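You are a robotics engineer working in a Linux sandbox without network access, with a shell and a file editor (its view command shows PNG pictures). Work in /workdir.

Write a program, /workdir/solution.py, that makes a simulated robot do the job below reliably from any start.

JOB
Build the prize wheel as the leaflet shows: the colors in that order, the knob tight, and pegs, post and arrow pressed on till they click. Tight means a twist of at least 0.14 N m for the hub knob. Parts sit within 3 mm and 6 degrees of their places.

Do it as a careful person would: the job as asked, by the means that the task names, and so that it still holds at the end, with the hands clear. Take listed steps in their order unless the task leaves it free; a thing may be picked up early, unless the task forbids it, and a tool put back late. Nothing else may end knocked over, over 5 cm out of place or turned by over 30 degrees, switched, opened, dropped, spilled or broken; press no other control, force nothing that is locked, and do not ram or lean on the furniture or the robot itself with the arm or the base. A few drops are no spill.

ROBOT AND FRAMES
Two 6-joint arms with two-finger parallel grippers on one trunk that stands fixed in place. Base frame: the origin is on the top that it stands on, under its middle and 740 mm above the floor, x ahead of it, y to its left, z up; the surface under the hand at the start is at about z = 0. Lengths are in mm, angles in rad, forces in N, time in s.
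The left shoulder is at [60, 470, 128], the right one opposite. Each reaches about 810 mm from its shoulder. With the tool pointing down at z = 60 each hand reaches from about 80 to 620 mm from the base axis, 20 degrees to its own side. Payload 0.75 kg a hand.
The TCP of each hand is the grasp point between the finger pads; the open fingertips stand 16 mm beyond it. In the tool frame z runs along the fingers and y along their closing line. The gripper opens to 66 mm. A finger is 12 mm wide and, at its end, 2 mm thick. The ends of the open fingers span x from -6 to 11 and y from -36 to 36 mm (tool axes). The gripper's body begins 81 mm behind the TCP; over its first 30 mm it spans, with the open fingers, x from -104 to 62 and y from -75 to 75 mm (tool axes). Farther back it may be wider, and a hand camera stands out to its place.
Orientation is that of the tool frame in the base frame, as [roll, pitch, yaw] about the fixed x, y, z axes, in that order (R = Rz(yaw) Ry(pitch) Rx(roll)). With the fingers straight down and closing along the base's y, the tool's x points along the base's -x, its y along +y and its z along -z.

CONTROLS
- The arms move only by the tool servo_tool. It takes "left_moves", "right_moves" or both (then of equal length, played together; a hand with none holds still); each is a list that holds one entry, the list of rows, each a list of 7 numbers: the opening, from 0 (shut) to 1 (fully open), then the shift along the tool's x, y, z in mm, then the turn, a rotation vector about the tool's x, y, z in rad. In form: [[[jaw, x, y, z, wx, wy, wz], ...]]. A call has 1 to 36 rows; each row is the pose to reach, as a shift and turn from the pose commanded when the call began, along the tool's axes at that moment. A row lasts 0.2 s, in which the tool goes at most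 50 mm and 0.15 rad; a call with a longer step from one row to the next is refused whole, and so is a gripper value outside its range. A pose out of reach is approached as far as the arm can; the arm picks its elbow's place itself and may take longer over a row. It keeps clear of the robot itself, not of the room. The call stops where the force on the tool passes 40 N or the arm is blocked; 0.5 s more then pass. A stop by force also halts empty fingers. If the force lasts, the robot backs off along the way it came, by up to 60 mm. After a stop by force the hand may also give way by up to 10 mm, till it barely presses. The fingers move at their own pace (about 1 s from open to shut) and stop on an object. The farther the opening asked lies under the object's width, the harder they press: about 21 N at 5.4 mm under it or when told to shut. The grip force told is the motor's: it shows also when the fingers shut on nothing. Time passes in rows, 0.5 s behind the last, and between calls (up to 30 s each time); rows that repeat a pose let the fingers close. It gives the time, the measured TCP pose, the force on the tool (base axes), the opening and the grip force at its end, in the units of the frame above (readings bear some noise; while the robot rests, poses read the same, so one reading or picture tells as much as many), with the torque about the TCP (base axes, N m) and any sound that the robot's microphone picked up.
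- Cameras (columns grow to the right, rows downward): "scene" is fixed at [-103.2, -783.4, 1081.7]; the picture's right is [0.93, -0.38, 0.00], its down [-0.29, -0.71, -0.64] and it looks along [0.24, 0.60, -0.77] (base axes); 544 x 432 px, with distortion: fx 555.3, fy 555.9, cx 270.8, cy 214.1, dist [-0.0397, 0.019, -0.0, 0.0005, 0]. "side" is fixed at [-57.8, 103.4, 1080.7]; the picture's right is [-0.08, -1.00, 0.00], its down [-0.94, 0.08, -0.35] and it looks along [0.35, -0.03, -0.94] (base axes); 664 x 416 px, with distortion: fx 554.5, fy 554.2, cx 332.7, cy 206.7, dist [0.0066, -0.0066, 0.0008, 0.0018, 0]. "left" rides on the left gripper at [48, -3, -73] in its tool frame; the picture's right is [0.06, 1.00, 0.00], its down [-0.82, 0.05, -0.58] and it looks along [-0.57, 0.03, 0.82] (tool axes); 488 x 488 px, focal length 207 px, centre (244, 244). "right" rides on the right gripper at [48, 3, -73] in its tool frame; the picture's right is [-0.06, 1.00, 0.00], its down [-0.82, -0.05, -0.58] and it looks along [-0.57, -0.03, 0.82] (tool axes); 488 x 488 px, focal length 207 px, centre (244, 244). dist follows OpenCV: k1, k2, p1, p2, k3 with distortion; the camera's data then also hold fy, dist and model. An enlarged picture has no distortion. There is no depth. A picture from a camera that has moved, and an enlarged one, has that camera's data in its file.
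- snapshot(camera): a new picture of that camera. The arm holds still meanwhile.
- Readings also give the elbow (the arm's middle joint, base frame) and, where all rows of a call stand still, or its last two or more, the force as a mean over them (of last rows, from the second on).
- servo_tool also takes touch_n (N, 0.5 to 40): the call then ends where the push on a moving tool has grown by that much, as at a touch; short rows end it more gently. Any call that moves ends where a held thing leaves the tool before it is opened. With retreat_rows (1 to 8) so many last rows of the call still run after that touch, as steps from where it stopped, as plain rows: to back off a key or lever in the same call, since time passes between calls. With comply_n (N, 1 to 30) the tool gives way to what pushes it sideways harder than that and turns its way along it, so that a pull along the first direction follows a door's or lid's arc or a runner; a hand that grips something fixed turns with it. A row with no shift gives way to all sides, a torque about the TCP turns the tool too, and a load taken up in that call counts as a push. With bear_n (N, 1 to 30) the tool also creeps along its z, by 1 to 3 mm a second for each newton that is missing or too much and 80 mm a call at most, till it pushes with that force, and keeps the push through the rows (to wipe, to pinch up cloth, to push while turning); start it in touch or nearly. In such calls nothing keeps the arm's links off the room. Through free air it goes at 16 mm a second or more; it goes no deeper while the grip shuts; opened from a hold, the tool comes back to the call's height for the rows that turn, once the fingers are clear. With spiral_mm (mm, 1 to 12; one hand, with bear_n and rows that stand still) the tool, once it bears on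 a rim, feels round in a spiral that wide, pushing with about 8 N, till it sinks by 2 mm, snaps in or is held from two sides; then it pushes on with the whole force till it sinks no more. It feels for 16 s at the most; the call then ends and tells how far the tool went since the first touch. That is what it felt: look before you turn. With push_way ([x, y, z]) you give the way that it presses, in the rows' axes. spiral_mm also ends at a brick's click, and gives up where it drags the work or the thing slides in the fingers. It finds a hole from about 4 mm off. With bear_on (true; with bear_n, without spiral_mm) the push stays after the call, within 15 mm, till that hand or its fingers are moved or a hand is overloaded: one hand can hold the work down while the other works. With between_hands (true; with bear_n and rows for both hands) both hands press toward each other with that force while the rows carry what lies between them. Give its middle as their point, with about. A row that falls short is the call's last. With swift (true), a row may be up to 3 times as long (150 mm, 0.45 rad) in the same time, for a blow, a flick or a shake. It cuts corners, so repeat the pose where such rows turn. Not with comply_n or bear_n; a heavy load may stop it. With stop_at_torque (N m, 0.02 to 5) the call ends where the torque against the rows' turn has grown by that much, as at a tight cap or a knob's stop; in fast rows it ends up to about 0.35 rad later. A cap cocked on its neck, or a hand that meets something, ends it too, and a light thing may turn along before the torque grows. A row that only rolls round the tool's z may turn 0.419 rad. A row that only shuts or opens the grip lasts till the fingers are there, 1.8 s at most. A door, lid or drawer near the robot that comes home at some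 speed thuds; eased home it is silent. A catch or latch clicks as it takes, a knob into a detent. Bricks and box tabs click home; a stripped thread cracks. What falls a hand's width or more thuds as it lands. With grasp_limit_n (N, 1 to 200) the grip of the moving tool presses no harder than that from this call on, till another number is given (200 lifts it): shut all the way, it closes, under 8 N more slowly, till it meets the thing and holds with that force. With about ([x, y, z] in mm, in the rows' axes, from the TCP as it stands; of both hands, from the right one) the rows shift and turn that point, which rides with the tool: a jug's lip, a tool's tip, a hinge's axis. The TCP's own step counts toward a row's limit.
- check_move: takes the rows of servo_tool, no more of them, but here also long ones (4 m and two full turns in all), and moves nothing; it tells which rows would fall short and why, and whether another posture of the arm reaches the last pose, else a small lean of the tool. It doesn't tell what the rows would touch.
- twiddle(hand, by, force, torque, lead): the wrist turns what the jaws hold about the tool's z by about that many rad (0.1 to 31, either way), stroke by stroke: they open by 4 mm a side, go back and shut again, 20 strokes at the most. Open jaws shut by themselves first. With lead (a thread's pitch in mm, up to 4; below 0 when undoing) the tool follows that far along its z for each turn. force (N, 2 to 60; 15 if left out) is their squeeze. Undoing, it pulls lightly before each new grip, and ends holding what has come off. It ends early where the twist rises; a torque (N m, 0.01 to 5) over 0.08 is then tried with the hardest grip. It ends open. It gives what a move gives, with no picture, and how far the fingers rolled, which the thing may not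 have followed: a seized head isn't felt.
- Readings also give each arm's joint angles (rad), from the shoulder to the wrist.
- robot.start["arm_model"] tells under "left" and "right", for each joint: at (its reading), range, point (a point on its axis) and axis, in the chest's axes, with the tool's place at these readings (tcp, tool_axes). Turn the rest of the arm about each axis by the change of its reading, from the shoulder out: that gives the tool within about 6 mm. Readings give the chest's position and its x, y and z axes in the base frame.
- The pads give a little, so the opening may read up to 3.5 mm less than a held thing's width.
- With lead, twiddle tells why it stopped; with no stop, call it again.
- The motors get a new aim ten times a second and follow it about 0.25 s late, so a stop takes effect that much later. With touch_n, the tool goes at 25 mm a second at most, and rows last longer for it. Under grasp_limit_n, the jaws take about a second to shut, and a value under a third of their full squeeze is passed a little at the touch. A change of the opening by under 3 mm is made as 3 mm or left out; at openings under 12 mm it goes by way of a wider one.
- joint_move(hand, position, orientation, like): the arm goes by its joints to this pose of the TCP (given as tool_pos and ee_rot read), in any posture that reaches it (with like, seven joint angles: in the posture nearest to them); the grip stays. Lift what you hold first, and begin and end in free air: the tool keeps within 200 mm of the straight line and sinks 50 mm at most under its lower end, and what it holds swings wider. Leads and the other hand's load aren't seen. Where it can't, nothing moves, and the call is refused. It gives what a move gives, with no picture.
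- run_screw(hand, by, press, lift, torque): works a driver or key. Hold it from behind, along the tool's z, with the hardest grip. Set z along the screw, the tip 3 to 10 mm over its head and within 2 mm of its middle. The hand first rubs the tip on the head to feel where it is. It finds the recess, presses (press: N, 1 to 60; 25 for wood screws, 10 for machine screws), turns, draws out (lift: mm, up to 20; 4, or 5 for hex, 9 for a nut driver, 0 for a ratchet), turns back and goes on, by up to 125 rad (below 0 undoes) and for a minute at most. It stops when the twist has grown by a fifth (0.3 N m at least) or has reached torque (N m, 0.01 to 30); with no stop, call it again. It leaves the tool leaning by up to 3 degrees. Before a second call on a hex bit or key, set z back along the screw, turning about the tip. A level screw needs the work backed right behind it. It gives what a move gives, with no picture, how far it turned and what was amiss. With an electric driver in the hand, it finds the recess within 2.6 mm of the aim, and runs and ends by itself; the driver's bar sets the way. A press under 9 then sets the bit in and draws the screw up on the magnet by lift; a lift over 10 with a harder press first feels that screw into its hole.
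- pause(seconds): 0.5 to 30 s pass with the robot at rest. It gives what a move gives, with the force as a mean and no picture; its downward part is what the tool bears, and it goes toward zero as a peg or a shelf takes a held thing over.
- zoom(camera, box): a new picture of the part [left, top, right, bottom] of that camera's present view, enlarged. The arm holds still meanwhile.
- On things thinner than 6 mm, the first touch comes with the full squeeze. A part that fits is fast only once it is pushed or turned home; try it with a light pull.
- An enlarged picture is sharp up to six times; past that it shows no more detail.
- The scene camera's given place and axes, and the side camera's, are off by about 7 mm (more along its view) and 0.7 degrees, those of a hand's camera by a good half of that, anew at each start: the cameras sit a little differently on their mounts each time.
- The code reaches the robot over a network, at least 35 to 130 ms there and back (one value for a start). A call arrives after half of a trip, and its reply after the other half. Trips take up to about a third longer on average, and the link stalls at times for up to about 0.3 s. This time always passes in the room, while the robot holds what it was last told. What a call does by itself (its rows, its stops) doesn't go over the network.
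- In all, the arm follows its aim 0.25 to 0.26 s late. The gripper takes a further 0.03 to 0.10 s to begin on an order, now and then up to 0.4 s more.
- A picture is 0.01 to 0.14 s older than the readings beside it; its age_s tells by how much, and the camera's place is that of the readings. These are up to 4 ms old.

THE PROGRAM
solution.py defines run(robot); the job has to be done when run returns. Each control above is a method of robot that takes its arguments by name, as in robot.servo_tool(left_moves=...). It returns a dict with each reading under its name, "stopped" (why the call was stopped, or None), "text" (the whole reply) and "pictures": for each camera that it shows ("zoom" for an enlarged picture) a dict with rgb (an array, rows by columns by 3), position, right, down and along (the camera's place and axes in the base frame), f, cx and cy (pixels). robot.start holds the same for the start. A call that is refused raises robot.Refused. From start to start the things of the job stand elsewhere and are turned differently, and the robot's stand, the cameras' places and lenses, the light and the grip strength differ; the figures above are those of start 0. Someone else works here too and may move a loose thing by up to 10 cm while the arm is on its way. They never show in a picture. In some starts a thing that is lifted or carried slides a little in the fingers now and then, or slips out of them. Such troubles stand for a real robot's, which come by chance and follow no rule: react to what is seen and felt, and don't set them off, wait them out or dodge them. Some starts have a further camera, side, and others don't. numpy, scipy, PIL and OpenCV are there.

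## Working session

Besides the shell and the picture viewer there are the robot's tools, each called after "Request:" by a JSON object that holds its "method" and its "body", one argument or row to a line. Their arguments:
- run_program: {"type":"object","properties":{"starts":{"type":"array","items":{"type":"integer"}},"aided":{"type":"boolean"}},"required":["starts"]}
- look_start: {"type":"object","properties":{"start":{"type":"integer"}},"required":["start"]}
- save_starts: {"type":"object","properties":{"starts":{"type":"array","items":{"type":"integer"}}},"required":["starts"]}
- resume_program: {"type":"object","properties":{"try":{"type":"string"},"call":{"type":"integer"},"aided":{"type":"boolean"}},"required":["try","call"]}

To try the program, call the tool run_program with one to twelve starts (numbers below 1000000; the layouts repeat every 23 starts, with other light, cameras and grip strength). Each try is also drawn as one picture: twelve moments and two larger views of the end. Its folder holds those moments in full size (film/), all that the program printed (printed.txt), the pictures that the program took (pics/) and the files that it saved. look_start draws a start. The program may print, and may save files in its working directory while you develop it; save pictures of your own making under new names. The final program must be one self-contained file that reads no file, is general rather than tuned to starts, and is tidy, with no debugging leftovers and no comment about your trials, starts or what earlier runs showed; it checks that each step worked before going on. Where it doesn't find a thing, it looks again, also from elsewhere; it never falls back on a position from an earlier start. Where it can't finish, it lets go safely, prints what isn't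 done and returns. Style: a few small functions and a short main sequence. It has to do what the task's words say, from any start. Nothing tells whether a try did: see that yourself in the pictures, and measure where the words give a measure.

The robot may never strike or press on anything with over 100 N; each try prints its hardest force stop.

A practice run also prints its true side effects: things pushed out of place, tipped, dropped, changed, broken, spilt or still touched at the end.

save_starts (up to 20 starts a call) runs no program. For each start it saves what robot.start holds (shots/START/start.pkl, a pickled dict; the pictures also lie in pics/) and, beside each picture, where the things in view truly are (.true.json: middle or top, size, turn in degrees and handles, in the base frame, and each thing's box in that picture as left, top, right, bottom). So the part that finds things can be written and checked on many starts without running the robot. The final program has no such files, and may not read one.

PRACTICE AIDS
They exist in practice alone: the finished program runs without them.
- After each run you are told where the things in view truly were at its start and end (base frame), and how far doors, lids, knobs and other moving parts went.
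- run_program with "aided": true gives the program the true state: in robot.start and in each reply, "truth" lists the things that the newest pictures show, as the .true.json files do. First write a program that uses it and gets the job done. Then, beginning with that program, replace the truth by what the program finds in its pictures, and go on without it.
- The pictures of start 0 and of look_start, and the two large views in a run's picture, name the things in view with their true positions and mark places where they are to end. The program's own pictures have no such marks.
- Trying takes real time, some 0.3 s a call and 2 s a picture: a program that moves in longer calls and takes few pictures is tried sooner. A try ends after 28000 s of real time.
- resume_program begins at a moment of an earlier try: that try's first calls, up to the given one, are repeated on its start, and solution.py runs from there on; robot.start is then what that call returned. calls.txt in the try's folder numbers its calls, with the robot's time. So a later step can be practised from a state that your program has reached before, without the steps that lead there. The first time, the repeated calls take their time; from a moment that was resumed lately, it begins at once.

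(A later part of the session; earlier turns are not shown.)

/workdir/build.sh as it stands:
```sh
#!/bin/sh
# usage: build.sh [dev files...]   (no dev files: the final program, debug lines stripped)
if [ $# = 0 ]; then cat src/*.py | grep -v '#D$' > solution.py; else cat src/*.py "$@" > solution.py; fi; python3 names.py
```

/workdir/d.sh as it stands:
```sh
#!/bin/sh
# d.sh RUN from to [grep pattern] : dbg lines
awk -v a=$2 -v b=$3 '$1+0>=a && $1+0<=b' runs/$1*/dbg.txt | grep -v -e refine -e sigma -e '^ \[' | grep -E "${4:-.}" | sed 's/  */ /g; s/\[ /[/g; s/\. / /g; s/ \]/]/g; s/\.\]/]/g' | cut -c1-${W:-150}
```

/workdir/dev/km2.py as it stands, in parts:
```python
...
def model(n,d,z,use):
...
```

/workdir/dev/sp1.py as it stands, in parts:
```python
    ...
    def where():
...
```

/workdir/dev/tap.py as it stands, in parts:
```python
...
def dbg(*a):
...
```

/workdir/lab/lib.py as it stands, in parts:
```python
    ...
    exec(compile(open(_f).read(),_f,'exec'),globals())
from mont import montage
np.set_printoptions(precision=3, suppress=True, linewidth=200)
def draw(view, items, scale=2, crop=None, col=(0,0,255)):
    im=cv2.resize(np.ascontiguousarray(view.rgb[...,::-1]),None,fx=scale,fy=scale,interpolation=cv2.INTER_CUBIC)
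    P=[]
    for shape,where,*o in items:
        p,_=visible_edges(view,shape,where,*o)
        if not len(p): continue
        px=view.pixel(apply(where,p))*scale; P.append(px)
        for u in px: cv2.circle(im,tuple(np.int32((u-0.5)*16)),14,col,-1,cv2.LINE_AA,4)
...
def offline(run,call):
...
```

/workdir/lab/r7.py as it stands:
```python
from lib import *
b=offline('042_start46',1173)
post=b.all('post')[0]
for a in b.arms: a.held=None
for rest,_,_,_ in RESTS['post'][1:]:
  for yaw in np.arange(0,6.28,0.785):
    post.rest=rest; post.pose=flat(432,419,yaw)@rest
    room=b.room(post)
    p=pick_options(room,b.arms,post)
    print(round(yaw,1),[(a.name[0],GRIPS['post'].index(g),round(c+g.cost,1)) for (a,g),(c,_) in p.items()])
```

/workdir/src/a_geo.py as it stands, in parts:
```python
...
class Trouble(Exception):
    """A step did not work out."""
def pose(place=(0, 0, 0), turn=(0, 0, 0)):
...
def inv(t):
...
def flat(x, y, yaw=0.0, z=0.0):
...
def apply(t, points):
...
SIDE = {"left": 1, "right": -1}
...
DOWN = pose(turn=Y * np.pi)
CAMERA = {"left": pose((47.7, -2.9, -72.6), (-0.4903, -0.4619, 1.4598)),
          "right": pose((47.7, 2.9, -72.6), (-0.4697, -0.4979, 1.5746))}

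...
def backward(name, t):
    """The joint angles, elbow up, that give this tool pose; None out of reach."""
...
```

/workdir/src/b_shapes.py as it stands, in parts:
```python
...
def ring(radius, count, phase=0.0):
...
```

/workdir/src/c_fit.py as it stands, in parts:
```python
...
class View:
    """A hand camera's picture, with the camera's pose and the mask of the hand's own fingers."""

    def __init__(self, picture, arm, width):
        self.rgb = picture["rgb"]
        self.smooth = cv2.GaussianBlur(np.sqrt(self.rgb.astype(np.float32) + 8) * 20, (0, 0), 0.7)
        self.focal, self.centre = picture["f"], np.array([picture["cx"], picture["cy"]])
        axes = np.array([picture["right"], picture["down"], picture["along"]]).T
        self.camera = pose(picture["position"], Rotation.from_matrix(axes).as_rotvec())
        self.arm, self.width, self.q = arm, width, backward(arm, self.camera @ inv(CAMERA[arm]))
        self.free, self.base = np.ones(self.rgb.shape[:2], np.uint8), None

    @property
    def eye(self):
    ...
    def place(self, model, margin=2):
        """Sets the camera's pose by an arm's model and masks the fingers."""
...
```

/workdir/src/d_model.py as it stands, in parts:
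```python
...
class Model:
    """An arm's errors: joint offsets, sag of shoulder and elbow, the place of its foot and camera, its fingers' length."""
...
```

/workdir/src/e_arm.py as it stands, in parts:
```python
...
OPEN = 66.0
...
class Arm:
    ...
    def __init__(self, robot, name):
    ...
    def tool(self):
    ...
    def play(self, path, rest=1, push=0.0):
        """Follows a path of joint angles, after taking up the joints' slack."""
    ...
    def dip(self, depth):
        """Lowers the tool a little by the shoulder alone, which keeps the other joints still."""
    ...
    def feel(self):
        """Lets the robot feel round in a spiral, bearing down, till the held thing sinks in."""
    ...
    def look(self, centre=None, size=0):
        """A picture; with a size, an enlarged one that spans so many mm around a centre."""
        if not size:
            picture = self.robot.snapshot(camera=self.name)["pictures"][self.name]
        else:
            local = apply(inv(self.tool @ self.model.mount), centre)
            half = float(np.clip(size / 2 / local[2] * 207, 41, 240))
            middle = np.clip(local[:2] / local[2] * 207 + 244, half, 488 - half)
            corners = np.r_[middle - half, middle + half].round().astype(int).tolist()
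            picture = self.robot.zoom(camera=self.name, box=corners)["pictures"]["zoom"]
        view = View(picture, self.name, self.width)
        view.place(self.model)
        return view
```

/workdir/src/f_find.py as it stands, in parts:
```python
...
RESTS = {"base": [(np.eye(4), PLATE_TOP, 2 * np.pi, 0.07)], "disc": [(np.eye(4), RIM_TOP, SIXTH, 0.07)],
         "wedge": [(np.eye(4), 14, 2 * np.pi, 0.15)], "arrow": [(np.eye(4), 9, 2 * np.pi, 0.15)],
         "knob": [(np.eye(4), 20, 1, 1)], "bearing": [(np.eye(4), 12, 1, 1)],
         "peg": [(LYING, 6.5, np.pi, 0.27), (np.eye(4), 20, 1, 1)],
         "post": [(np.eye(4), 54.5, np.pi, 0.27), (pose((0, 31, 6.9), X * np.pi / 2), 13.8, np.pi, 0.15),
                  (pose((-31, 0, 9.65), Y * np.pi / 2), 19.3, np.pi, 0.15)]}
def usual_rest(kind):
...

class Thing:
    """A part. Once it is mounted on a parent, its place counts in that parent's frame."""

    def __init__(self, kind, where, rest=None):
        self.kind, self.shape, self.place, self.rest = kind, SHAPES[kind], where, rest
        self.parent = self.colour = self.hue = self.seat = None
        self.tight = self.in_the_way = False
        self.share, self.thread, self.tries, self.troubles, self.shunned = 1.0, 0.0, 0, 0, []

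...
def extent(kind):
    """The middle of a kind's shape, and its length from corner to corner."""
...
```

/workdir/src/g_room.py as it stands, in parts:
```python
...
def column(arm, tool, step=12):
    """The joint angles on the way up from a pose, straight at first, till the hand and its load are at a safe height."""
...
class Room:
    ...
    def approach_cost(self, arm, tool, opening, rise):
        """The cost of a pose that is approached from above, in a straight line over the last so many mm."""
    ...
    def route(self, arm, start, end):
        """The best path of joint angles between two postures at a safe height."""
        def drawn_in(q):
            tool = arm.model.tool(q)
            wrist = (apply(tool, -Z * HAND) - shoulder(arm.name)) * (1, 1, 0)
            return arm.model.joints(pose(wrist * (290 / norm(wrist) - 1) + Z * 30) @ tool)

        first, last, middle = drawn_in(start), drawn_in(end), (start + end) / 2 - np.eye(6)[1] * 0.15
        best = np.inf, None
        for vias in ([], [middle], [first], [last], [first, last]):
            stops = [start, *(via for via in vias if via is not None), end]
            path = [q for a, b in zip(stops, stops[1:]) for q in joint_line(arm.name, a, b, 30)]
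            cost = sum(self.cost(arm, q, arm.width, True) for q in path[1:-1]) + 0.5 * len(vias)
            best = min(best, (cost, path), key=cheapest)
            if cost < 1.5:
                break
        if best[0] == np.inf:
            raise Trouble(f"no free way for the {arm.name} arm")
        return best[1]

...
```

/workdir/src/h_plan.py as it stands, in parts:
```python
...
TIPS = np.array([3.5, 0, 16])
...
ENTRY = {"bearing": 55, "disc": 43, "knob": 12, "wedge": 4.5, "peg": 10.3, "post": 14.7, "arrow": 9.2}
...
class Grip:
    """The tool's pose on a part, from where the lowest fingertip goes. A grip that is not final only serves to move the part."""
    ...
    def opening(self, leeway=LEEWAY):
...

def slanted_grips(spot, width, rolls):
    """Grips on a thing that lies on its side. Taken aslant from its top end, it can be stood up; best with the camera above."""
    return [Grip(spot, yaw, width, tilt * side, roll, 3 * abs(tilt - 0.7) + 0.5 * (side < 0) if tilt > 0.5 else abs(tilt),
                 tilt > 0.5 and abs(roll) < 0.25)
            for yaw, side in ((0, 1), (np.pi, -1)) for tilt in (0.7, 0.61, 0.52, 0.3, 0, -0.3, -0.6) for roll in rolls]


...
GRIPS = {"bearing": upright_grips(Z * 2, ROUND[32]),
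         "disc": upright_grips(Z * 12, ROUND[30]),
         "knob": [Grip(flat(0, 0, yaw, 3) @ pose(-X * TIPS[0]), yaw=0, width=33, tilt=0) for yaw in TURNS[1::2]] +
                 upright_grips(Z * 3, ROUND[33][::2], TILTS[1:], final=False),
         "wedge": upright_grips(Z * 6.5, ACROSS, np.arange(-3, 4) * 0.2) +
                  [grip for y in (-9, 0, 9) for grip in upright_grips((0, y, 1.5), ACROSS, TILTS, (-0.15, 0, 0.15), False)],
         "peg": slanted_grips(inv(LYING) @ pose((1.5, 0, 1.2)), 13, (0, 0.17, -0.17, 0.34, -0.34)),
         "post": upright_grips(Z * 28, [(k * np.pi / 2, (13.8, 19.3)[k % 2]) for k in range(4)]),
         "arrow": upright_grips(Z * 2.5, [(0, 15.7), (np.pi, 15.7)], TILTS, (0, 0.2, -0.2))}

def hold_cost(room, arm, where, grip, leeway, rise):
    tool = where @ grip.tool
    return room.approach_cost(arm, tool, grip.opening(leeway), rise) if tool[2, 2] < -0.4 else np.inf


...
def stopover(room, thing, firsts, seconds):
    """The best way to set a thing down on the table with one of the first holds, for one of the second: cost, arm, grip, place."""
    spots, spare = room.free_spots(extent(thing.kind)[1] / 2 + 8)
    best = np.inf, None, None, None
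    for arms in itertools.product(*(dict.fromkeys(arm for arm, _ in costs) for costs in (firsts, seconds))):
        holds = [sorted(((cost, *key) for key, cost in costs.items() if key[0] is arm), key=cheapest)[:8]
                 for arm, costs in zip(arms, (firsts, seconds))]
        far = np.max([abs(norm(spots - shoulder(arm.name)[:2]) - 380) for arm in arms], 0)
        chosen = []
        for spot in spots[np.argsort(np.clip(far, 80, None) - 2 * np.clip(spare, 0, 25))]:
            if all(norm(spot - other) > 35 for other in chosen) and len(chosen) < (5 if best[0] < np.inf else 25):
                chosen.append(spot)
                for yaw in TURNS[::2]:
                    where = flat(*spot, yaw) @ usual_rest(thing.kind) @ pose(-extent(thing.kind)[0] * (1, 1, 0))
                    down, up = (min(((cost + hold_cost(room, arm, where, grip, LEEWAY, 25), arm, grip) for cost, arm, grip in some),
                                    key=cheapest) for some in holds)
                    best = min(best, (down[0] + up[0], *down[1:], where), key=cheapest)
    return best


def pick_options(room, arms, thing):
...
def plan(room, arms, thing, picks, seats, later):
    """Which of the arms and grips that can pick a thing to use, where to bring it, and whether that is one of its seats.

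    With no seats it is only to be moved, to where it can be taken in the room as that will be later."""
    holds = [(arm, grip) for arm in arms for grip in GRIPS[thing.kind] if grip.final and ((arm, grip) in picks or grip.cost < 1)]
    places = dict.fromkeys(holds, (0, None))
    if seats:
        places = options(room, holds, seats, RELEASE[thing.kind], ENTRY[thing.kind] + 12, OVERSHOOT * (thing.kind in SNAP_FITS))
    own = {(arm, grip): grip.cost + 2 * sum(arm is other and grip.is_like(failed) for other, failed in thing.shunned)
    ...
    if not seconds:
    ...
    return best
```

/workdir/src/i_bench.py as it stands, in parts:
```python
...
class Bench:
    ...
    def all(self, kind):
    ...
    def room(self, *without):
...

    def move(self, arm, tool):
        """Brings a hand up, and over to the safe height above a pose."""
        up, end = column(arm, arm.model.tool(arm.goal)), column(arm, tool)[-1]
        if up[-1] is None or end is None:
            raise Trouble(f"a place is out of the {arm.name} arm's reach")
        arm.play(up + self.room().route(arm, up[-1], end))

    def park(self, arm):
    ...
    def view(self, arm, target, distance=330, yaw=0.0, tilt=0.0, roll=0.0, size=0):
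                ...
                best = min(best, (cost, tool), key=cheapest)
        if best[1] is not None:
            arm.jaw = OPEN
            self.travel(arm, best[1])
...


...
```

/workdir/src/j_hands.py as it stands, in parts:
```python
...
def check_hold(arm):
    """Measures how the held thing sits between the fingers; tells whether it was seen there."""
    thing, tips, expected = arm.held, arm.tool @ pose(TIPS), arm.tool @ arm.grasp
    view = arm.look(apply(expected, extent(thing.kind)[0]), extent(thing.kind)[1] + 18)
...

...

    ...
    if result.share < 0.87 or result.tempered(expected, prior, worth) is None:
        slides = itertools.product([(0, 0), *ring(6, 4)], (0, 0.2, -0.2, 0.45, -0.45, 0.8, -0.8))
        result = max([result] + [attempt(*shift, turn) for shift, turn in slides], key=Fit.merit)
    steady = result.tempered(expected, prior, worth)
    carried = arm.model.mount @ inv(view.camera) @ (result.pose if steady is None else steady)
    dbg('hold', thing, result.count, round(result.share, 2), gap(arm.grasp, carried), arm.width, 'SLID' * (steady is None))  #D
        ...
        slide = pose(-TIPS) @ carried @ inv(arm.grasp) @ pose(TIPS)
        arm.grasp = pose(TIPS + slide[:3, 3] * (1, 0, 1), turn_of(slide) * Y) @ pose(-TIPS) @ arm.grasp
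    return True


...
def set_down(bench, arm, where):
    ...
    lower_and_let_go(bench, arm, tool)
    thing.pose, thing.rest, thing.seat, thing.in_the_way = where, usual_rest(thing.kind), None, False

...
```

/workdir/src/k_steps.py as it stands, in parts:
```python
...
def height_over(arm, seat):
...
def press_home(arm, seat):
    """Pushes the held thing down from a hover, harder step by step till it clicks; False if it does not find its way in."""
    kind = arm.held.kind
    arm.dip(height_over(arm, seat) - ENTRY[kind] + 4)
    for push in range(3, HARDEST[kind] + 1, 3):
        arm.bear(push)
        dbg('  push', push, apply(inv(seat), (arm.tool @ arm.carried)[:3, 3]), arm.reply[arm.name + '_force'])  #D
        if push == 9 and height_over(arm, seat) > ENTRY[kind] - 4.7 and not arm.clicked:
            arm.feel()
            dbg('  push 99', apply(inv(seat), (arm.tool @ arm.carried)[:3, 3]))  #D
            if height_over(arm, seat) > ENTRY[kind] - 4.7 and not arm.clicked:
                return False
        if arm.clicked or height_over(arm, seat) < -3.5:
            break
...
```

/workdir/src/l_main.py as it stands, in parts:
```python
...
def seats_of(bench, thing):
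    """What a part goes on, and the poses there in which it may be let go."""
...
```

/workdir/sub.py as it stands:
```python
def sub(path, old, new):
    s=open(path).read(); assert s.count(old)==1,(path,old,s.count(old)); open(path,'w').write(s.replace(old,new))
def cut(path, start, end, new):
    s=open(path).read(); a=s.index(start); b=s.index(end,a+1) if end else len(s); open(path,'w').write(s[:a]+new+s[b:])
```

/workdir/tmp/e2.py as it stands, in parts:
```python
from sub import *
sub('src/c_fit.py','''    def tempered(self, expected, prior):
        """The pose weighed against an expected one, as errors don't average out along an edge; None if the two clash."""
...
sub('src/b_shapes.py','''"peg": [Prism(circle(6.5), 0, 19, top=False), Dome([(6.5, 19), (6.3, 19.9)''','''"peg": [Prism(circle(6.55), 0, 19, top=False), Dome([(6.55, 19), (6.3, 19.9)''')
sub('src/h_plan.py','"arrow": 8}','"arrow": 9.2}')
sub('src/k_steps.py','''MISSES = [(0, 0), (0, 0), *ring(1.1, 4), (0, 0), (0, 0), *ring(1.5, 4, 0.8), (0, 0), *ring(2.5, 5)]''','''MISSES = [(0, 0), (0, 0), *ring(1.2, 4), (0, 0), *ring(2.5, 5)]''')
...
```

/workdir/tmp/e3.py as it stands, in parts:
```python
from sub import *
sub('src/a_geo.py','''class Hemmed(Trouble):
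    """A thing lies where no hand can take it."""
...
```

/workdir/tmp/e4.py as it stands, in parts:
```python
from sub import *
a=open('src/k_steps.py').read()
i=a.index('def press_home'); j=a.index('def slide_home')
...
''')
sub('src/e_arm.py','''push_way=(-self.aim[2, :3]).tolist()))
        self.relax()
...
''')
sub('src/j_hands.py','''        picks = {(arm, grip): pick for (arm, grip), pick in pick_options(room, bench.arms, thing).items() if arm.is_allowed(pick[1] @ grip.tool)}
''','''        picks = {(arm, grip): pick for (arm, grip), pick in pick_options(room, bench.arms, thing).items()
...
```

```bash
cd /workdir && cat > tmp/e60.py <<'E'
from sub import sub
sub('src/c_fit.py','''    def __init__(self, picture, arm, width):
        self.rgb = picture["rgb"]''','''    def __init__(self, picture, arm):
        self.rgb = picture["rgb"]''')
sub('src/c_fit.py','''        axes = np.array([picture["right"], picture["down"], picture["along"]]).T
        self.camera = pose(picture["position"], Rotation.from_matrix(axes).as_rotvec())
        self.arm, self.width, self.q = arm, width, backward(arm, self.camera @ inv(CAMERA[arm]))
        self.free, self.base = np.ones(self.rgb.shape[:2], np.uint8), None
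''','''        self.arm, self.width, self.q = arm.name, arm.width, arm.q
        self.free, self.base = np.ones(self.rgb.shape[:2], np.uint8), None
        self.place(arm.model)
''')
sub('src/e_arm.py','''            picture = self.robot.snapshot(camera=self.name)["pictures"][self.name]
        else:
            local = apply(inv(self.tool @ self.model.mount), centre)
            half = float(np.clip(size / 2 / local[2] * 207, 41, 240))
            middle = np.clip(local[:2] / local[2] * 207 + 244, half, 488 - half)
            corners = np.r_[middle - half, middle + half].round().astype(int).tolist()
            picture = self.robot.zoom(camera=self.name, box=corners)["pictures"]["zoom"]
        view = View(picture, self.name, self.width)
        view.place(self.model)
        return view
''','''            return View(self.robot.snapshot(camera=self.name)["pictures"][self.name], self)
        local = apply(inv(self.tool @ self.model.mount), centre)
        half = float(np.clip(size / 2 / local[2] * 207, 41, 240))
        middle = np.clip(local[:2] / local[2] * 207 + 244, half, 488 - half)
        corners = np.r_[middle - half, middle + half].round().astype(int).tolist()
        return View(self.robot.zoom(camera=self.name, box=corners)["pictures"]["zoom"], self)
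''')
sub('src/a_geo.py','(47.7, -2.9, -72.6)','(47.7, -2.9, -73)')
sub('src/a_geo.py','(47.7, 2.9, -72.6)','(47.7, 2.9, -73)')
# routes
sub('src/g_room.py','''        """The best path of joint angles between two postures at a safe height."""''','''        """The best path of joint angles between two postures at a safe height; None where none is free."""''')
sub('src/g_room.py','''        best = np.inf, None
        for vias in ([], [middle], [first], [last], [first, last]):''','''        best, outward = (np.inf, None), np.eye(6)[0] * 0.3 * SIDE[arm.name]
        for vias in ([], [middle], [first], [last], [first, last], [start + outward, end + outward]):''')
sub('src/g_room.py','''        if best[0] == np.inf:
            raise Trouble(f"no free way for the {arm.name} arm")
''','')
sub('src/i_bench.py','''    def move(self, arm, tool):
        """Brings a hand up, and over to the safe height above a pose."""
        up, end = column(arm, arm.model.tool(arm.goal)), column(arm, tool)[-1]
        if up[-1] is None or end is None:
            raise Trouble(f"a place is out of the {arm.name} arm's reach")
        arm.play(up + self.room().route(arm, up[-1], end))
''','''    def way(self, arm, tool):
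        """The path that brings a hand up, and over to the safe height above a pose; None where there is none."""
        up, end = column(arm, arm.model.tool(arm.goal)), column(arm, tool)[-1]
        over = None if up[-1] is None or end is None else self.room().route(arm, up[-1], end)
        return over and up + over

    def move(self, arm, tool):
        path = self.way(arm, tool)
        if not path:
            raise Trouble(f"no free way for the {arm.name} arm")
        arm.play(path)
''')
sub('src/i_bench.py','''        if best[1] is not None:
            arm.jaw = OPEN''','''        if best[1] is not None and self.way(arm, best[1]):
            arm.jaw = OPEN''')
# slides
sub('src/j_hands.py','''        slides = itertools.product([(0, 0), *ring(6, 4)], (0, 0.2, -0.2, 0.45, -0.45, 0.8, -0.8))
''','''        drop = -tips[2, [0, 2]] * extent(thing.kind)[0][2]
        slides = itertools.product([(0, 0), *ring(6, 4), 0.4 * drop, 0.7 * drop], (0, 0.2, -0.2, 0.45, -0.45, 0.8, -0.8))
''')
sub('src/j_hands.py','''    thing, tips, expected = arm.held, arm.tool @ pose(TIPS), arm.tool @ arm.grasp''','''    thing, tips, expected = arm.held, arm.tool @ pose(TIPS), arm.tool @ arm.grasp''')
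sub('src/j_hands.py','''carried = arm.model.mount @ inv(view.camera) @ (result''','''carried = inv(arm.tool) @ (result''')
sub('src/j_hands.py','''@ pose(-TIPS) @ arm.grasp
    return True''','''@ pose(-TIPS) @ arm.grasp
    return steady is not None or result.share > 0.85''')
# lying post
sub('src/h_plan.py','''def slanted_grips(spot, width, rolls):
    """Grips on a thing that lies on its side. Taken aslant from its top end, it can be stood up; best with the camera above."""
    return [Grip(spot, yaw, width, tilt * side, roll, 3 * abs(tilt - 0.7) + 0.5 * (side < 0) if tilt > 0.5 else abs(tilt),
                 tilt > 0.5 and abs(roll) < 0.25)''','''def slanted_grips(spot, width, rolls=(0,), cost=0.0):
    """Grips on a thing that lies on its side. Taken aslant from its top end, it can be stood up; best with the camera above."""
    return [Grip(spot, yaw, width, tilt * side, roll, cost + (3 * abs(tilt - 0.7) + 0.5 * (side < 0) if tilt > 0.5 else abs(tilt)),
                 tilt > 0.5 and abs(roll) < 0.25)''')
sub('src/h_plan.py','''(13.8, 19.3)[k % 2]) for k in range(4)]),''','''(13.8, 19.3)[k % 2]) for k in range(4)]) +
                 [grip for (rest, *_), width in zip(RESTS["post"][1:], (19.3, 13.8))
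                  for grip in slanted_grips(inv(rest) @ pose((2, 0, 2)), width, cost=3)],''')
sub('src/f_find.py','''(pose((0, 31, 6.9), X * np.pi / 2), 13.8''','''(flat(-31, 0, np.pi / 2, 6.9) @ pose(turn=X * np.pi / 2), 13.8''')
sub('src/h_plan.py','''    best = np.inf, None, None, None
    for arms in itertools.product(*(dict.fromkeys(arm for arm, _ in costs) for costs in (firsts, seconds))):
''','''    best, rests = (np.inf, None, None, None), [usual_rest(thing.kind)]
    if thing.rest is not None and thing.rest[2, 2] < rests[0][2, 2]:
        rests.append(thing.rest)
    for rest, *arms in itertools.product(rests, *(dict.fromkeys(arm for arm, _ in costs) for costs in (firsts, seconds))):
''')
sub('src/h_plan.py','''where = flat(*spot, yaw) @ usual_rest(thing.kind) @''','''where = flat(*spot, yaw) @ rest @''')
sub('src/j_hands.py','''thing.in_the_way = where, usual_rest(thing.kind), None, False''','''thing.in_the_way = where, rest_of(thing.kind, where), None, False''')
sub('src/f_find.py','''class Thing:''','''def rest_of(kind, where):
    """The way of lying that is nearest to a pose."""
    return max((rest for rest, *_ in RESTS[kind]), key=lambda rest: rest[2, :3] @ where[2, :3])


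class Thing:''')
# pegs: no spiral
sub('src/k_steps.py','''        if push == 9 and height_over(arm, seat) > ENTRY[kind] - 4.7 and not arm.clicked:
            arm.feel()
            dbg('  push 99', apply(inv(seat), (arm.tool @ arm.carried)[:3, 3]))  #D
            if height_over(arm, seat) > ENTRY[kind] - 4.7 and not arm.clicked:
                return False
''','''        if push == 9 and is_on_top() and kind != "peg":
            arm.feel()
            dbg('  push 99', apply(inv(seat), (arm.tool @ arm.carried)[:3, 3]))  #D
        if push == 9 and is_on_top():
            return False
''')
sub('src/k_steps.py','''    kind = arm.held.kind
    arm.dip(height_over(arm, seat) - ENTRY[kind] + 4)
''','''    def is_on_top():
        return height_over(arm, seat) > ENTRY[kind] - 4.7 and not arm.clicked

    kind = arm.held.kind
    arm.dip(height_over(arm, seat) - ENTRY[kind] + 4)
''')
E
PYTHONPATH=. python3 tmp/e60.py && cd lab && python3 r7.py; sed -n 80,227p ../src/f_find.py
```

```text
0.0 [('l', 28, np.float64(4.3)), ('l', 29, np.float64(3.3)), ('l', 30, np.float64(3.6)), ('l', 31, np.float64(3.3)), ('l', 32, np.float64(3.0)), ('l', 33, np.float64(4.0))]
0.8 [('l', 12, np.float64(4.1)), ('l', 28, np.float64(4.2)), ('l', 29, np.float64(3.4)), ('l', 30, np.float64(3.7)), ('l', 31, np.float64(3.4)), ('l', 32, np.float64(3.1)), ('l', 33, np.float64(3.6)), ('l', 34, np.float64(4.1)), ('l', 35, np.float64(4.3)), ('l', 36, np.float64(4.5)), ('l', 37, np.float64(4.7)), ('l', 38, np.float64(3.6)), ('l', 39, np.float64(3.2)), ('l', 40, np.float64(3.6)), ('l', 41, np.float64(4.0))]
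1.6 [('l', 12, np.float64(3.7)), ('l', 28, np.float64(4.3)), ('l', 29, np.float64(3.6)), ('l', 30, np.float64(3.8)), ('l', 31, np.float64(3.5)), ('l', 32, np.float64(3.2)), ('l', 33, np.float64(3.6)), ('l', 34, np.float64(4.0)), ('l', 35, np.float64(4.0)), ('l', 36, np.float64(4.2)), ('l', 37, np.float64(4.4)), ('l', 38, np.float64(3.6)), ('l', 39, np.float64(3.1)), ('l', 40, np.float64(3.5)), ('l', 41, np.float64(3.9))]
2.4 [('l', 12, np.float64(4.1)), ('l', 28, np.float64(4.9)), ('l', 29, np.float64(4.3)), ('l', 30, np.float64(4.6)), ('l', 31, np.float64(3.9)), ('l', 32, np.float64(3.4)), ('l', 33, np.float64(4.2)), ('l', 34, np.float64(4.8)), ('l', 35, np.float64(4.6)), ('l', 36, np.float64(4.9)), ('l', 37, np.float64(5.0)), ('l', 38, np.float64(3.8)), ('l', 39, np.float64(3.1)), ('l', 40, np.float64(3.4))]
3.1 [('l', 38, np.float64(4.0)), ('l', 39, np.float64(3.0)), ('l', 40, np.float64(3.3)), ('l', 41, np.float64(3.6))]
3.9 [('l', 12, np.float64(3.8)), ('l', 28, np.float64(4.4)), ('l', 29, np.float64(3.7)), ('l', 30, np.float64(3.9)), ('l', 31, np.float64(3.6)), ('l', 32, np.float64(3.2)), ('l', 33, np.float64(3.6)), ('l', 34, np.float64(4.3)), ('l', 35, np.float64(4.0)), ('l', 36, np.float64(4.2)), ('l', 37, np.float64(4.5)), ('l', 38, np.float64(3.6)), ('l', 39, np.float64(3.1)), ('l', 40, np.float64(3.4)), ('l', 41, np.float64(3.8))]
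4.7 [('l', 12, np.float64(3.7)), ('l', 28, np.float64(4.3)), ('l', 29, np.float64(3.5)), ('l', 30, np.float64(3.8)), ('l', 31, np.float64(3.5)), ('l', 32, np.float64(3.1)), ('l', 33, np.float64(3.6)), ('l', 34, np.float64(4.0)), ('l', 35, np.float64(3.9)), ('l', 36, np.float64(4.2)), ('l', 37, np.float64(4.4)), ('l', 38, np.float64(3.6)), ('l', 39, np.float64(3.2)), ('l', 40, np.float64(3.5)), ('l', 41, np.float64(3.9))]
5.5 [('l', 12, np.float64(4.7)), ('l', 31, np.float64(3.4)), ('l', 32, np.float64(3.1)), ('l', 33, np.float64(3.8)), ('l', 34, np.float64(4.7)), ('l', 35, np.float64(4.7)), ('l', 36, np.float64(5.0)), ('l', 37, np.float64(5.2)), ('l', 38, np.float64(4.3)), ('l', 39, np.float64(3.4)), ('l', 40, np.float64(3.9)), ('l', 41, np.float64(4.6))]
0.0 [('l', 42, np.float64(4.3)), ('l', 43, np.float64(3.3)), ('l', 44, np.float64(3.6)), ('l', 45, np.float64(3.3)), ('l', 46, np.float64(3.0)), ('l', 47, np.float64(4.0))]
0.8 [('l', 19, np.float64(3.1)), ('l', 42, np.float64(4.2)), ('l', 43, np.float64(3.4)), ('l', 44, np.float64(3.7)), ('l', 45, np.float64(3.4)), ('l', 46, np.float64(3.1)), ('l', 47, np.float64(3.6)), ('l', 48, np.float64(4.1)), ('l', 49, np.float64(4.3)), ('l', 50, np.float64(4.5)), ('l', 51, np.float64(4.7)), ('l', 52, np.float64(3.6)), ('l', 53, np.float64(3.2)), ('l', 54, np.float64(3.6)), ('l', 55, np.float64(4.0))]
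1.6 [('l', 19, np.float64(2.7)), ('l', 42, np.float64(4.3)), ('l', 43, np.float64(3.6)), ('l', 44, np.float64(3.8)), ('l', 45, np.float64(3.5)), ('l', 46, np.float64(3.2)), ('l', 47, np.float64(3.6)), ('l', 48, np.float64(4.0)), ('l', 49, np.float64(4.0)), ('l', 50, np.float64(4.2)), ('l', 51, np.float64(4.4)), ('l', 52, np.float64(3.6)), ('l', 53, np.float64(3.1)), ('l', 54, np.float64(3.5)), ('l', 55, np.float64(3.9))]
2.4 [('l', 19, np.float64(3.1)), ('l', 42, np.float64(4.9)), ('l', 43, np.float64(4.3)), ('l', 44, np.float64(4.6)), ('l', 45, np.float64(3.9)), ('l', 46, np.float64(3.4)), ('l', 47, np.float64(4.2)), ('l', 48, np.float64(4.8)), ('l', 49, np.float64(4.6)), ('l', 50, np.float64(4.9)), ('l', 51, np.float64(5.0)), ('l', 52, np.float64(3.8)), ('l', 53, np.float64(3.1)), ('l', 54, np.float64(3.4))]
3.1 [('l', 52, np.float64(4.0)), ('l', 53, np.float64(3.0)), ('l', 54, np.float64(3.3)), ('l', 55, np.float64(3.6))]
3.9 [('l', 19, np.float64(2.8)), ('l', 42, np.float64(4.4)), ('l', 43, np.float64(3.7)), ('l', 44, np.float64(3.9)), ('l', 45, np.float64(3.6)), ('l', 46, np.float64(3.2)), ('l', 47, np.float64(3.6)), ('l', 48, np.float64(4.3)), ('l', 49, np.float64(4.0)), ('l', 50, np.float64(4.2)), ('l', 51, np.float64(4.5)), ('l', 52, np.float64(3.6)), ('l', 53, np.float64(3.1)), ('l', 54, np.float64(3.4)), ('l', 55, np.float64(3.8))]
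4.7 [('l', 19, np.float64(2.7)), ('l', 42, np.float64(4.3)), ('l', 43, np.float64(3.5)), ('l', 44, np.float64(3.8)), ('l', 45, np.float64(3.5)), ('l', 46, np.float64(3.1)), ('l', 47, np.float64(3.6)), ('l', 48, np.float64(4.0)), ('l', 49, np.float64(3.9)), ('l', 50, np.float64(4.2)), ('l', 51, np.float64(4.4)), ('l', 52, np.float64(3.6)), ('l', 53, np.float64(3.2)), ('l', 54, np.float64(3.5)), ('l', 55, np.float64(3.9))]
5.5 [('l', 19, np.float64(3.7)), ('l', 45, np.float64(3.4)), ('l', 46, np.float64(3.1)), ('l', 47, np.float64(3.8)), ('l', 48, np.float64(4.7)), ('l', 49, np.float64(4.7)), ('l', 50, np.float64(5.0)), ('l', 51, np.float64(5.2)), ('l', 52, np.float64(4.3)), ('l', 53, np.float64(3.4)), ('l', 54, np.float64(3.9)), ('l', 55, np.float64(4.6))]


def tint(views, thing):
    """The hue, saturation and brightness of a thing, as medians over the views; what is nearly black counts as grey."""
    prism = thing.shape[0]
    points = prism.points if thing.kind == "peg" else prism.points[len(prism.corners):]
    points = apply(thing.pose, np.concatenate([points.mean(0) + (points - points.mean(0)) * k for k in (0.6, 0.75)]))
    colours = np.concatenate([view.colours(points) for view in views] + [np.zeros((1, 3))])
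    hue, saturation, value = cv2.cvtColor(np.median(colours, 0).astype(np.float32)[None, None] / 255, cv2.COLOR_RGB2HSV)[0, 0]
    return hue, saturation * min(value / 0.3, 1), value


def looks_right(views, thing):
    hue, saturation, value = tint(views, thing)
    if not thing.colour:
        thing.hue = hue
    return {"wedge": same_hue(hue, thing.hue) and saturation > (0.5 if hue_gap(hue, 35) < 25 else 0.2),
            "arrow": hue_gap(hue, PINK) < 24 and saturation > 0.3,
            "peg": hue_gap(hue, BRASS) < 14 and saturation > 0.5, "knob": value < 0.45 and saturation < 0.5,
            "base": value < 0.6 and saturation < 0.4}.get(thing.kind, saturation < 0.65)


def name_colours(wedges):
    misses = [[hue_gap(wedge.hue, hue) ** 2 for hue in HUES.values()] for wedge in wedges]
    for row, column in zip(*optimize.linear_sum_assignment(misses)):
        wedges[row].colour = list(HUES)[column]


def near(views, point, most=4):
    """The closest views that show a point."""
    shown = [view for view in views if view.sees(point[None])[0] and norm(point - view.eye) < 2.2 * view.eye[2] + 60]
    return sorted(shown, key=lambda view: norm(point - view.eye) / view.focal)[:most]


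def edge_map(views, pieces, grid, cell):
    """The views' edges on a level grid, outside some convex pieces: strength and doubled direction, as a complex number."""
    total, cover = np.zeros(grid.shape[:2], np.complex64), np.zeros(grid.shape[:2], np.float32)
    for view in views:
        mask = view.free.copy()
        for points in pieces:
            view.cover(mask, points, 2)
        pixels, distance = view.pixel(grid), norm(grid - view.eye)
        seen = cv2.erode(view.sample(mask, pixels, cv2.BORDER_CONSTANT), np.ones((3, 3))) * (distance < 2.2 * view.eye[2] + 60)
        level = cv2.GaussianBlur(view.sample(view.smooth, pixels), (0, 0), 0.7)
        tensor = ((cv2.Sobel(level, -1, 0, 1) + 1j * cv2.Sobel(level, -1, 1, 0)) ** 2).sum(2) / 64
        floor = (7 * np.minimum(cell * view.focal / distance, 1.5)) ** 2
        weight = seen * (300 / distance) ** 3
        total += tensor / (abs(tensor) + floor) * weight
        cover += weight
    return total / (cover + 0.05)


def likely_places(views, kind, solids, area, count, cell, way=0, level=0):
    """The poses in an area where the outline of a kind, lying one of its ways at a level, matches the views' edges best."""
    rest, height, period, step = RESTS[kind][way]
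    grid = np.stack([*np.meshgrid(*(np.arange(a, b, cell) for a, b in area.T), indexing="ij")], -1)
    grid = np.insert(grid, 2, height + level, -1).astype(np.float32)
    pieces = [apply(where, prism.points) for shape, where in solids for prism in shape]
    edges = edge_map(views, [points for points in pieces if points[:, 2].max() > level + 6], grid, cell)
    parts = [cv2.GaussianBlur(np.ascontiguousarray(part), (0, 0), 0.8) for part in (edges.real, edges.imag)]
    points, ways = (np.concatenate(a) for a in zip(*(p.edges(apply(inv(rest), Z * 3000), cell / 2) for p in SHAPES[kind])))
    points, ways = apply(rest, points), ways @ rest[:3, :3].T
    keep = (abs(points[:, 2] - height) < 5) & (norm(ways[:, :2]) > 0.3)
    points, ways, half = points[keep, :2], ways[keep, :2], int(norm(points[:, :2]).max() / cell) + 2
    yaws, scores = np.arange(0, period, step), []
    for yaw in yaws:
        kernel = np.zeros((2 * half + 1,) * 2, np.complex64)
        across = turned(ways, yaw + np.pi / 2) @ [1, 1j]
        np.add.at(kernel, tuple((turned(points, yaw) / cell + half).round().astype(int).T), (across / abs(across)) ** 2)
        scores.append(sum(cv2.filter2D(part, -1, np.ascontiguousarray(k), borderType=cv2.BORDER_CONSTANT)
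                          for part, k in zip(parts, (kernel.real, kernel.imag))).astype(np.float16))
    best, which = np.max(scores, 0).astype(np.float32), np.argmax(scores, 0)
    peaks = np.argwhere((best == ndimage.maximum_filter(best, int(14 / cell) | 1)) & (best > 0.12 * len(points)))
    peaks = sorted(map(tuple, peaks), key=lambda peak: -best[peak])[:count]
    return [flat(*grid[peak][:2], yaws[which[peak]], level) @ rest for peak in peaks]


def shows_hole(views, where):
    """Whether the dark bore of a peg is seen where this pose has it."""
    bore = apply(where, np.insert(ring(1.6, 8), 2, 0, 1))
    return any((view.colours(bore).max(1) < 30).any() for view in views if apply(inv(where), view.eye)[2] < 0)


def settle(views, kind, guess, solids, slack, reach):
    """The best fit of a kind near a guess; a base, or a peg or post that lies, is also tried the other way round."""
    middle = apply(guess, extent(kind)[0])
    ways = [guess]
    if kind == "base" or (kind in ("peg", "post") and guess[2, 2] < 0.5):
        ways.append(pose(middle, Z * np.pi) @ pose(-middle) @ guess)
    solids = [solid for solid in solids if norm(solid[1][:2, 3] - middle[:2]) < 260]
    results = [fit_part(views, kind, way, slack, reach, solids) for way in ways]
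    return max(results, key=lambda result: result.share + 0.1 * shows_hole(views, result.pose) if kind == "peg" else result.merit())


def search(views, kind, solids, count, area=TABLE, least=0.6, way=0, level=0):
    """Up to count things of a kind that the views show apart from the known solids, the surest first."""
    found = []
    for guess in likely_places(views, kind, solids, area, count + 14, 3.0 if kind in ("base", "disc") else 1.5, way, level):
        thing = Thing(kind, guess, None if level else RESTS[kind][way][0])
        close = near(views, thing.middle)
        if close and looks_right(close, thing):
            result = settle(close, kind, guess, solids, (3, 3, 3, 0.1, 0.1, 0.15) if level else (3, 3, 0.3, 0.002, 0.002, 0.15), 3)
            thing.pose, thing.share = result.pose, result.share
            if result.share > least and result.count >= 12:
                found.append(thing)
    kept = []
    for thing in sorted(found, key=lambda thing: -thing.share):
        if all(norm(thing.middle - other.middle) > 12 for other in kept):
            kept.append(thing)
    return kept[:count]


def colour_wheels(view):
    """Rings of six patches of the wedges' colours in a picture, each as the patches' pixels by colour."""
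    hue, saturation, value = cv2.split(cv2.cvtColor(view.rgb.astype(np.float32) / 255, cv2.COLOR_RGB2HSV))
    nearest = np.argmin([hue_gap(hue, h) for h in HUES.values()], 0)
    patches = []
    for k, colour in enumerate(HUES):
        vivid = (saturation > (0.62 if colour in ("orange", "yellow") else 0.35)) & (value > 0.15) & (view.free > 0)
        mask = cv2.morphologyEx((vivid & (nearest == k)).astype(np.uint8), cv2.MORPH_OPEN, np.ones((3, 3)))
        _, _, stats, centres = cv2.connectedComponentsWithStats(mask)
        patches.append(centres[1:][stats[1:, 4] > 15] + 0.5)
    for seed in patches[3] if all(map(len, patches)) else ():
        spots = np.tile(seed, (6, 1))
        for _ in range(2):
            spots = np.array([found[norm(found - spots.mean(0)).argmin()] for found in patches])
        order = np.argsort(np.arctan2(*(spots - spots.mean(0)).T[::-1]))
        wheel = spots[order] - spots.mean(0)
        if norm(wheel + np.roll(wheel, 3, 0)).max() < 0.3 * norm(wheel).mean():
            yield {list(HUES)[k]: spots[k] for k in order}


def find_leaflet(views):
    """The leaflet, and the angle of each colour on its wheel "from above", counted from the side of the arrow."""
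    centre = np.array([48.0, -90, 0])
    options = []
    for view in views:
        for wheel in colour_wheels(view):
            pixels = np.array(list(wheel.values()))
            spot = view.on_level(pixels.mean(0), apply(LEANING, centre)[2])
            rays = view.on_level(pixels, 0) - view.eye
            for yaw in np.arange(-0.8, 0.81, 0.04):
                sheet = flat(0, 0, yaw) @ LEANING
                sheet[:3, 3] = spot - sheet[:3, :3] @ centre
                hits = view.eye + rays * ((spot - view.eye) @ sheet[:3, 2] / (rays @ sheet[:3, 2]))[:, None]
                spokes = (apply(inv(sheet), hits) - centre) @ [1j, -1, 0]
                options.append((abs(spokes - 20 * np.exp(1j * (wrap(-np.angle(spokes) + SIXTH / 2, SIXTH) + np.angle(spokes)))).mean(),
                                sheet, dict(zip(wheel, np.angle(spokes)))))
```

```bash
cd /workdir && cat > tmp/e61.py <<'E'
from sub import sub
sub('src/h_plan.py','''        holds = [sorted(((cost, *key) for key, cost in costs.items() if key[0] is arm), key=cheapest)[:8]
                 for arm, costs in zip(arms, (firsts, seconds))]
''','''        holds = [sorted(((cost, arm, grip) for (owner, grip), cost in costs.items() if owner is arm and points_down(rest @ grip.tool)),
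                        key=cheapest)[:8] for arm, costs in zip(arms, (firsts, seconds))]
''')
sub('src/h_plan.py','''        for spot in spots[np.argsort(np.clip(far, 80, None) - 2 * np.clip(spare, 0, 25))]:''','''        for spot in spots[np.argsort(np.clip(far, 80, None) - 2 * np.clip(spare, 0, 25))] if all(holds) else ():''')
sub('src/h_plan.py','''def hold_cost(room, arm, where, grip, leeway, rise):
    tool = where @ grip.tool
    return room.approach_cost(arm, tool, grip.opening(leeway), rise) if tool[2, 2] < -0.4 else np.inf
''','''def points_down(tool):
    return tool[2, 2] < -0.4


def hold_cost(room, arm, where, grip, leeway, rise):
    tool = where @ grip.tool
    return room.approach_cost(arm, tool, grip.opening(leeway), rise) if points_down(tool) else np.inf
''')
sub('src/h_plan.py','''    holds = [(arm, grip) for arm in arms for grip in GRIPS[thing.kind] if grip.final and ((arm, grip) in picks or grip.cost < 1)]
''','''    holds = [(arm, grip) for arm in arms for grip in GRIPS[thing.kind]
             if grip.final and ((arm, grip) in picks or grip.cost < 1 or thing.kind == "post")]
''')
sub('lab/lib.py','''from mont import montage
''','''from mont import montage
_V=View
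class View(_V):
    def __init__(s,picture,arm,width=None):
        if width is None: return _V.__init__(s,picture,arm)
        import types
        axes=np.array([picture["right"],picture["down"],picture["along"]]).T; cam=pose(picture["position"],Rotation.from_matrix(axes).as_rotvec())
        _V.__init__(s,picture,types.SimpleNamespace(name=arm,width=width,q=backward(arm,cam@inv(CAMERA[arm])),model=Model(arm))); s.camera=cam; s.free[:]=1
''')
E
PYTHONPATH=. python3 tmp/e61.py && cd lab && cat > r8.py <<'E'
from lib import *
import time
b=offline('042_start46',1173)
post=b.all('post')[0]
for a in b.arms: a.held=None
for xy in ((432,419),(200,-300),(120,30),(560,100)):
 for rest,_,_,_ in RESTS['post'][1:]:
  for yaw in np.arange(0,6.28,1.047):
    post.rest=rest; post.pose=flat(*xy,yaw)@rest
    room=b.room(post); t=time.time()
    p=pick_options(room,b.arms,post)
    parent,seats=seats_of(b,post)
    try:
        if p: plan(room,b.arms,post,p,[parent.pose@s for s in seats],room)
        else: print('no pick')
    except Trouble as e: print(xy,yaw,e)
E
python3 r8.py | cut -c1-90 | sed 's/  */ /g' | paste - - 
```

```text
 plan post left 29 3.8 	 plan post left 29 4.0 
 plan post left 29 4.2 	 plan post left 39 10.7 ('RELAY', array([423.153, 359.5 ]))
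 plan post left 12 4.2 	 plan post left 12 4.5 
 plan post left 43 7.5 ('RELAY', array([120., -45.]))	 plan post left 19 7.5 ('RELAY', array([435., 330.]))
 plan post left 19 7.6 ('RELAY', array([435., 330.]))	 plan post left 54 11.9 ('RELAY', array([149.5 , -18.153]))
 plan post left 19 7.5 ('RELAY', array([435., 330.]))	 plan post left 19 7.9 ('RELAY', array([435., 330.]))
 plan post right 29 3.9 	 plan post right 29 3.9 
 plan post right 29 4.0 	 plan post right 12 5.6 
 plan post right 39 10.8 ('RELAY', array([ 303.153, -299.5 ]))	 plan post right 29 4.4 
 plan post right 19 4.9 	 plan post right 43 4.9 
 plan post right 19 4.8 	 plan post right 19 6.4 
 plan post right 53 10.7 ('RELAY', array([ 348.153, -209.5 ]))	 plan post right 19 4.7 
 plan post left 32 11.5 ('RELAY', array([419., 420.]))	 plan post left 12 4.6 
 plan post left 40 11.1 ('RELAY', array([408.153, 314.5 ]))	 plan post left 39 11.8 ('RELAY', array([423.153, 359.5 ]))
 plan post left 40 11.4 ('RELAY', array([408.153, 314.5 ]))	 plan post left 30 4.3 
 plan post right 46 11.7 ('RELAY', array([ 348.153, -209.5 ]))	 plan post left 19 8.9 ('RELAY', array([435., 330.]))
 plan post right 54 11.2 ('RELAY', array([ 359.5 , -198.153]))	 plan post right 53 11.7 ('RELAY', array([ 348.153, -209.5 ]))
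 plan post right 54 11.4 ('RELAY', array([ 359.5 , -198.153]))	 plan post right 19 4.3 
no pick	no pick
no pick	 plan post left 36 9.0 
no pick	no pick
no pick	no pick
no pick	 plan post left 50 16.3 ('RELAY', array([ 89., -45.]))
no pick	no pick
```

```bash
cd /workdir && for s in 30 31 32 46 49 51 56 57; do echo "== $s"; cut -c1-110 runs/042_start$s/printed.txt | head -14; done; W=170 ./d.sh 042_start56 95 190 | head -40
```

```text
== 30
trouble with the peg: the peg does not click
trouble with the peg: the peg does not click
trouble with the peg: the peg does not click
== 31
trouble with the red wedge: the red wedge is not on its seat
== 32
trouble with the disc: the left arm stopped in row 12 (left hand): the held thing left the tool; the commanded
trouble with the peg: the left arm stopped in row 12 (left hand): the held thing left the tool; the commanded 
and then: no free way for the left arm
and then: no free way for the left arm
and then: no free way for the left arm
giving up: the left arm stopped in row 12 (left hand): the held thing left the tool; the commanded pose is now
not done: 5 x peg
not done: 1 x post
not done: 1 x arrow
== 46
trouble with the peg: the right arm stopped in row 7 (right hand): the held thing left the tool; the commanded
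trouble with the peg: the peg does not click
trouble with the peg: the peg does not click
trouble with the post: the left hand does not get to its place
trouble with the post: no hand gets at the post
trouble with the post: no hand gets at the post
trouble with the post: no hand gets at the post
trouble with the post: no hand gets at the post
trouble with the post: no hand gets at the post
trouble with the post: no hand gets at the post
trouble with the post: no hand gets at the post
not done: 1 x post
not done: 1 x arrow
== 49
== 51
trouble with the peg: the peg does not click
trouble with the peg: the peg does not click
trouble with the peg: the peg does not click
== 56
trouble with the bearing: the bearing is not on its seat
trouble with the green wedge: no free way for the right arm
== 57
trouble with the purple wedge: the purple wedge is not on its seat
trouble with the peg: the peg does not click
trouble with the peg: the peg does not click
trouble with the peg: the right arm stopped in row 3 (right hand): the held thing left the tool; the commanded
 97 hover 3 2.95 [-0.03 -0.21 -0.05]
 98 sink [-0.52 -0.07 -0.54]
 99 grip 50.8 28.4
 101 hold blue wedge 208 0.99 [-1.54 0.7 -0.33 0 -0 0] 50.8 
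 103 hold blue wedge 208 0.98 [-1.4 0.83 -0.56 -0 0 -0] 50.8 
 107 CHECKPOINT blue wedge cpu 215
```

```bash
cd /workdir && W=170 ./d.sh 042_start56 107 330 | grep -n -B14 -A8 'TROUBLE the bearing'; W=170 ./d.sh 042_start31 300 700 | grep -B6 -A8 'TROUBLE' | head -40;  W=170 ./d.sh 042_start57 300 560 | grep -B4 -A8 'TROUBLE' | head -20
```

```text
5- 204 hover 2 2.99 [0.03 -0.25 -0.02]
6- 205 sink [0.31 0.45 0.21]
7- 206 grip 28.8 28.9
8- 208 hold bearing 216 1.0 [0.17 0.12 0.29 0 -0 0] 28.8 
9- 211 hold bearing 189 1.0 [-0.03 0.26 0.16 -0 -0 0] 28.8 
10- 212 locate base 164 0.98 [0.6 0.56 -0.49 -0 0 -0]
11- 214 hold bearing 215 1.0 [0.03 0.21 0.14 -0 -0 -0] 28.8 
12- 215 locate base 203 0.98 [-0.05 -0.1 -0.32 -0 0 0]
13- 218 hover 2 5.71 [-0.04 -0.1 -0.02]
14- 219 dip [-0.11 0.37 56.09] [-7.3, 17.3, -1.8]
15- 220 dip [-0.21 -0.06 51.45] [-9.8, 21.6, -3.6]
16- 221 down [0.41 0.43 0.13] [2.8, -13.6, 13.0]
17- 224 locate base 83 0.82 [3.74 1.03 -0.04 -0 0 0]
18- 224 seat bearing 142 0.98 [3.77 -0.48 0.45 0.02 -0.02 -0.01] True
19: 224 TROUBLE the bearing is not on its seat
20- 224 CHECKPOINT trouble cpu 220
21- 244 locate base 1217 0.91 [-4.14 -1.37 -0.43 -0 -0 -0]
22- 244 seat bearing 293 0.96 [-0.2 0.49 0.69 0.01 0.01 -0] True
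23- 244 plan disc left 128 1.0 
24- 247 examine disc 530 0.95 [-0.01 0.79 -0 -0 0 0]
25- 250 examine disc 446 0.96 [-0.1 0.02 0.06 -0 -0 0]
26- 252 hover 1 3.36 [-0.3 -0.18 0.02]
27- 253 sink [0.06 -0.1 0.69]
 344 dip [-0.76 1.46 -0.09] [-2.1, -6.3, 3.5]
 344 down [-0.76 1.46 -0.09] [-2.1, -6.3, 3.5]
 347 locate disc 421 0.86 [0.01 0.18 1.36 0.01 -0.01 -0.01]
 347 seat purple wedge 131 0.98 [1.21 0.15 -0.19 -0 0.01 -0.02] False
 347 TROUBLE the purple wedge is not on its seat
 347 CHECKPOINT trouble cpu 210
 366 locate disc 3659 0.9 [0.79 1.41 0.67 -0 -0 -0]
 366 locate base 556 0.91 [-0.65 -0.17 -0.27 -0 -0 0]
 366 locate disc 3659 0.9 [0.59 0.21 0.67 -0 -0 -0]
 366 seat purple wedge 400 0.95 [1.31 -0.22 -0.71 -0 0.01 -0.01] True
 366 plan orange wedge right 10 0.8 
 371 examine orange wedge 207 0.96 [-0.09 -0.44 -0.37 0 0 -0]
 374 examine orange wedge 228 1.0 [0.53 -0.35 1.46 0 0 0.01]
```

```bash
cd /workdir && ./build.sh dev/tap.py && python3 names.py -u; python3 -c "import ast;ast.parse(open('solution.py').read())"; df -h . | tail -1; du -sh runs
```

```text
unused ['run', 'sys', 'traceback', 'restore', 'truth', '_']
/dev/vda        252G  9.3G   72G  12% /
7.4G	runs
```

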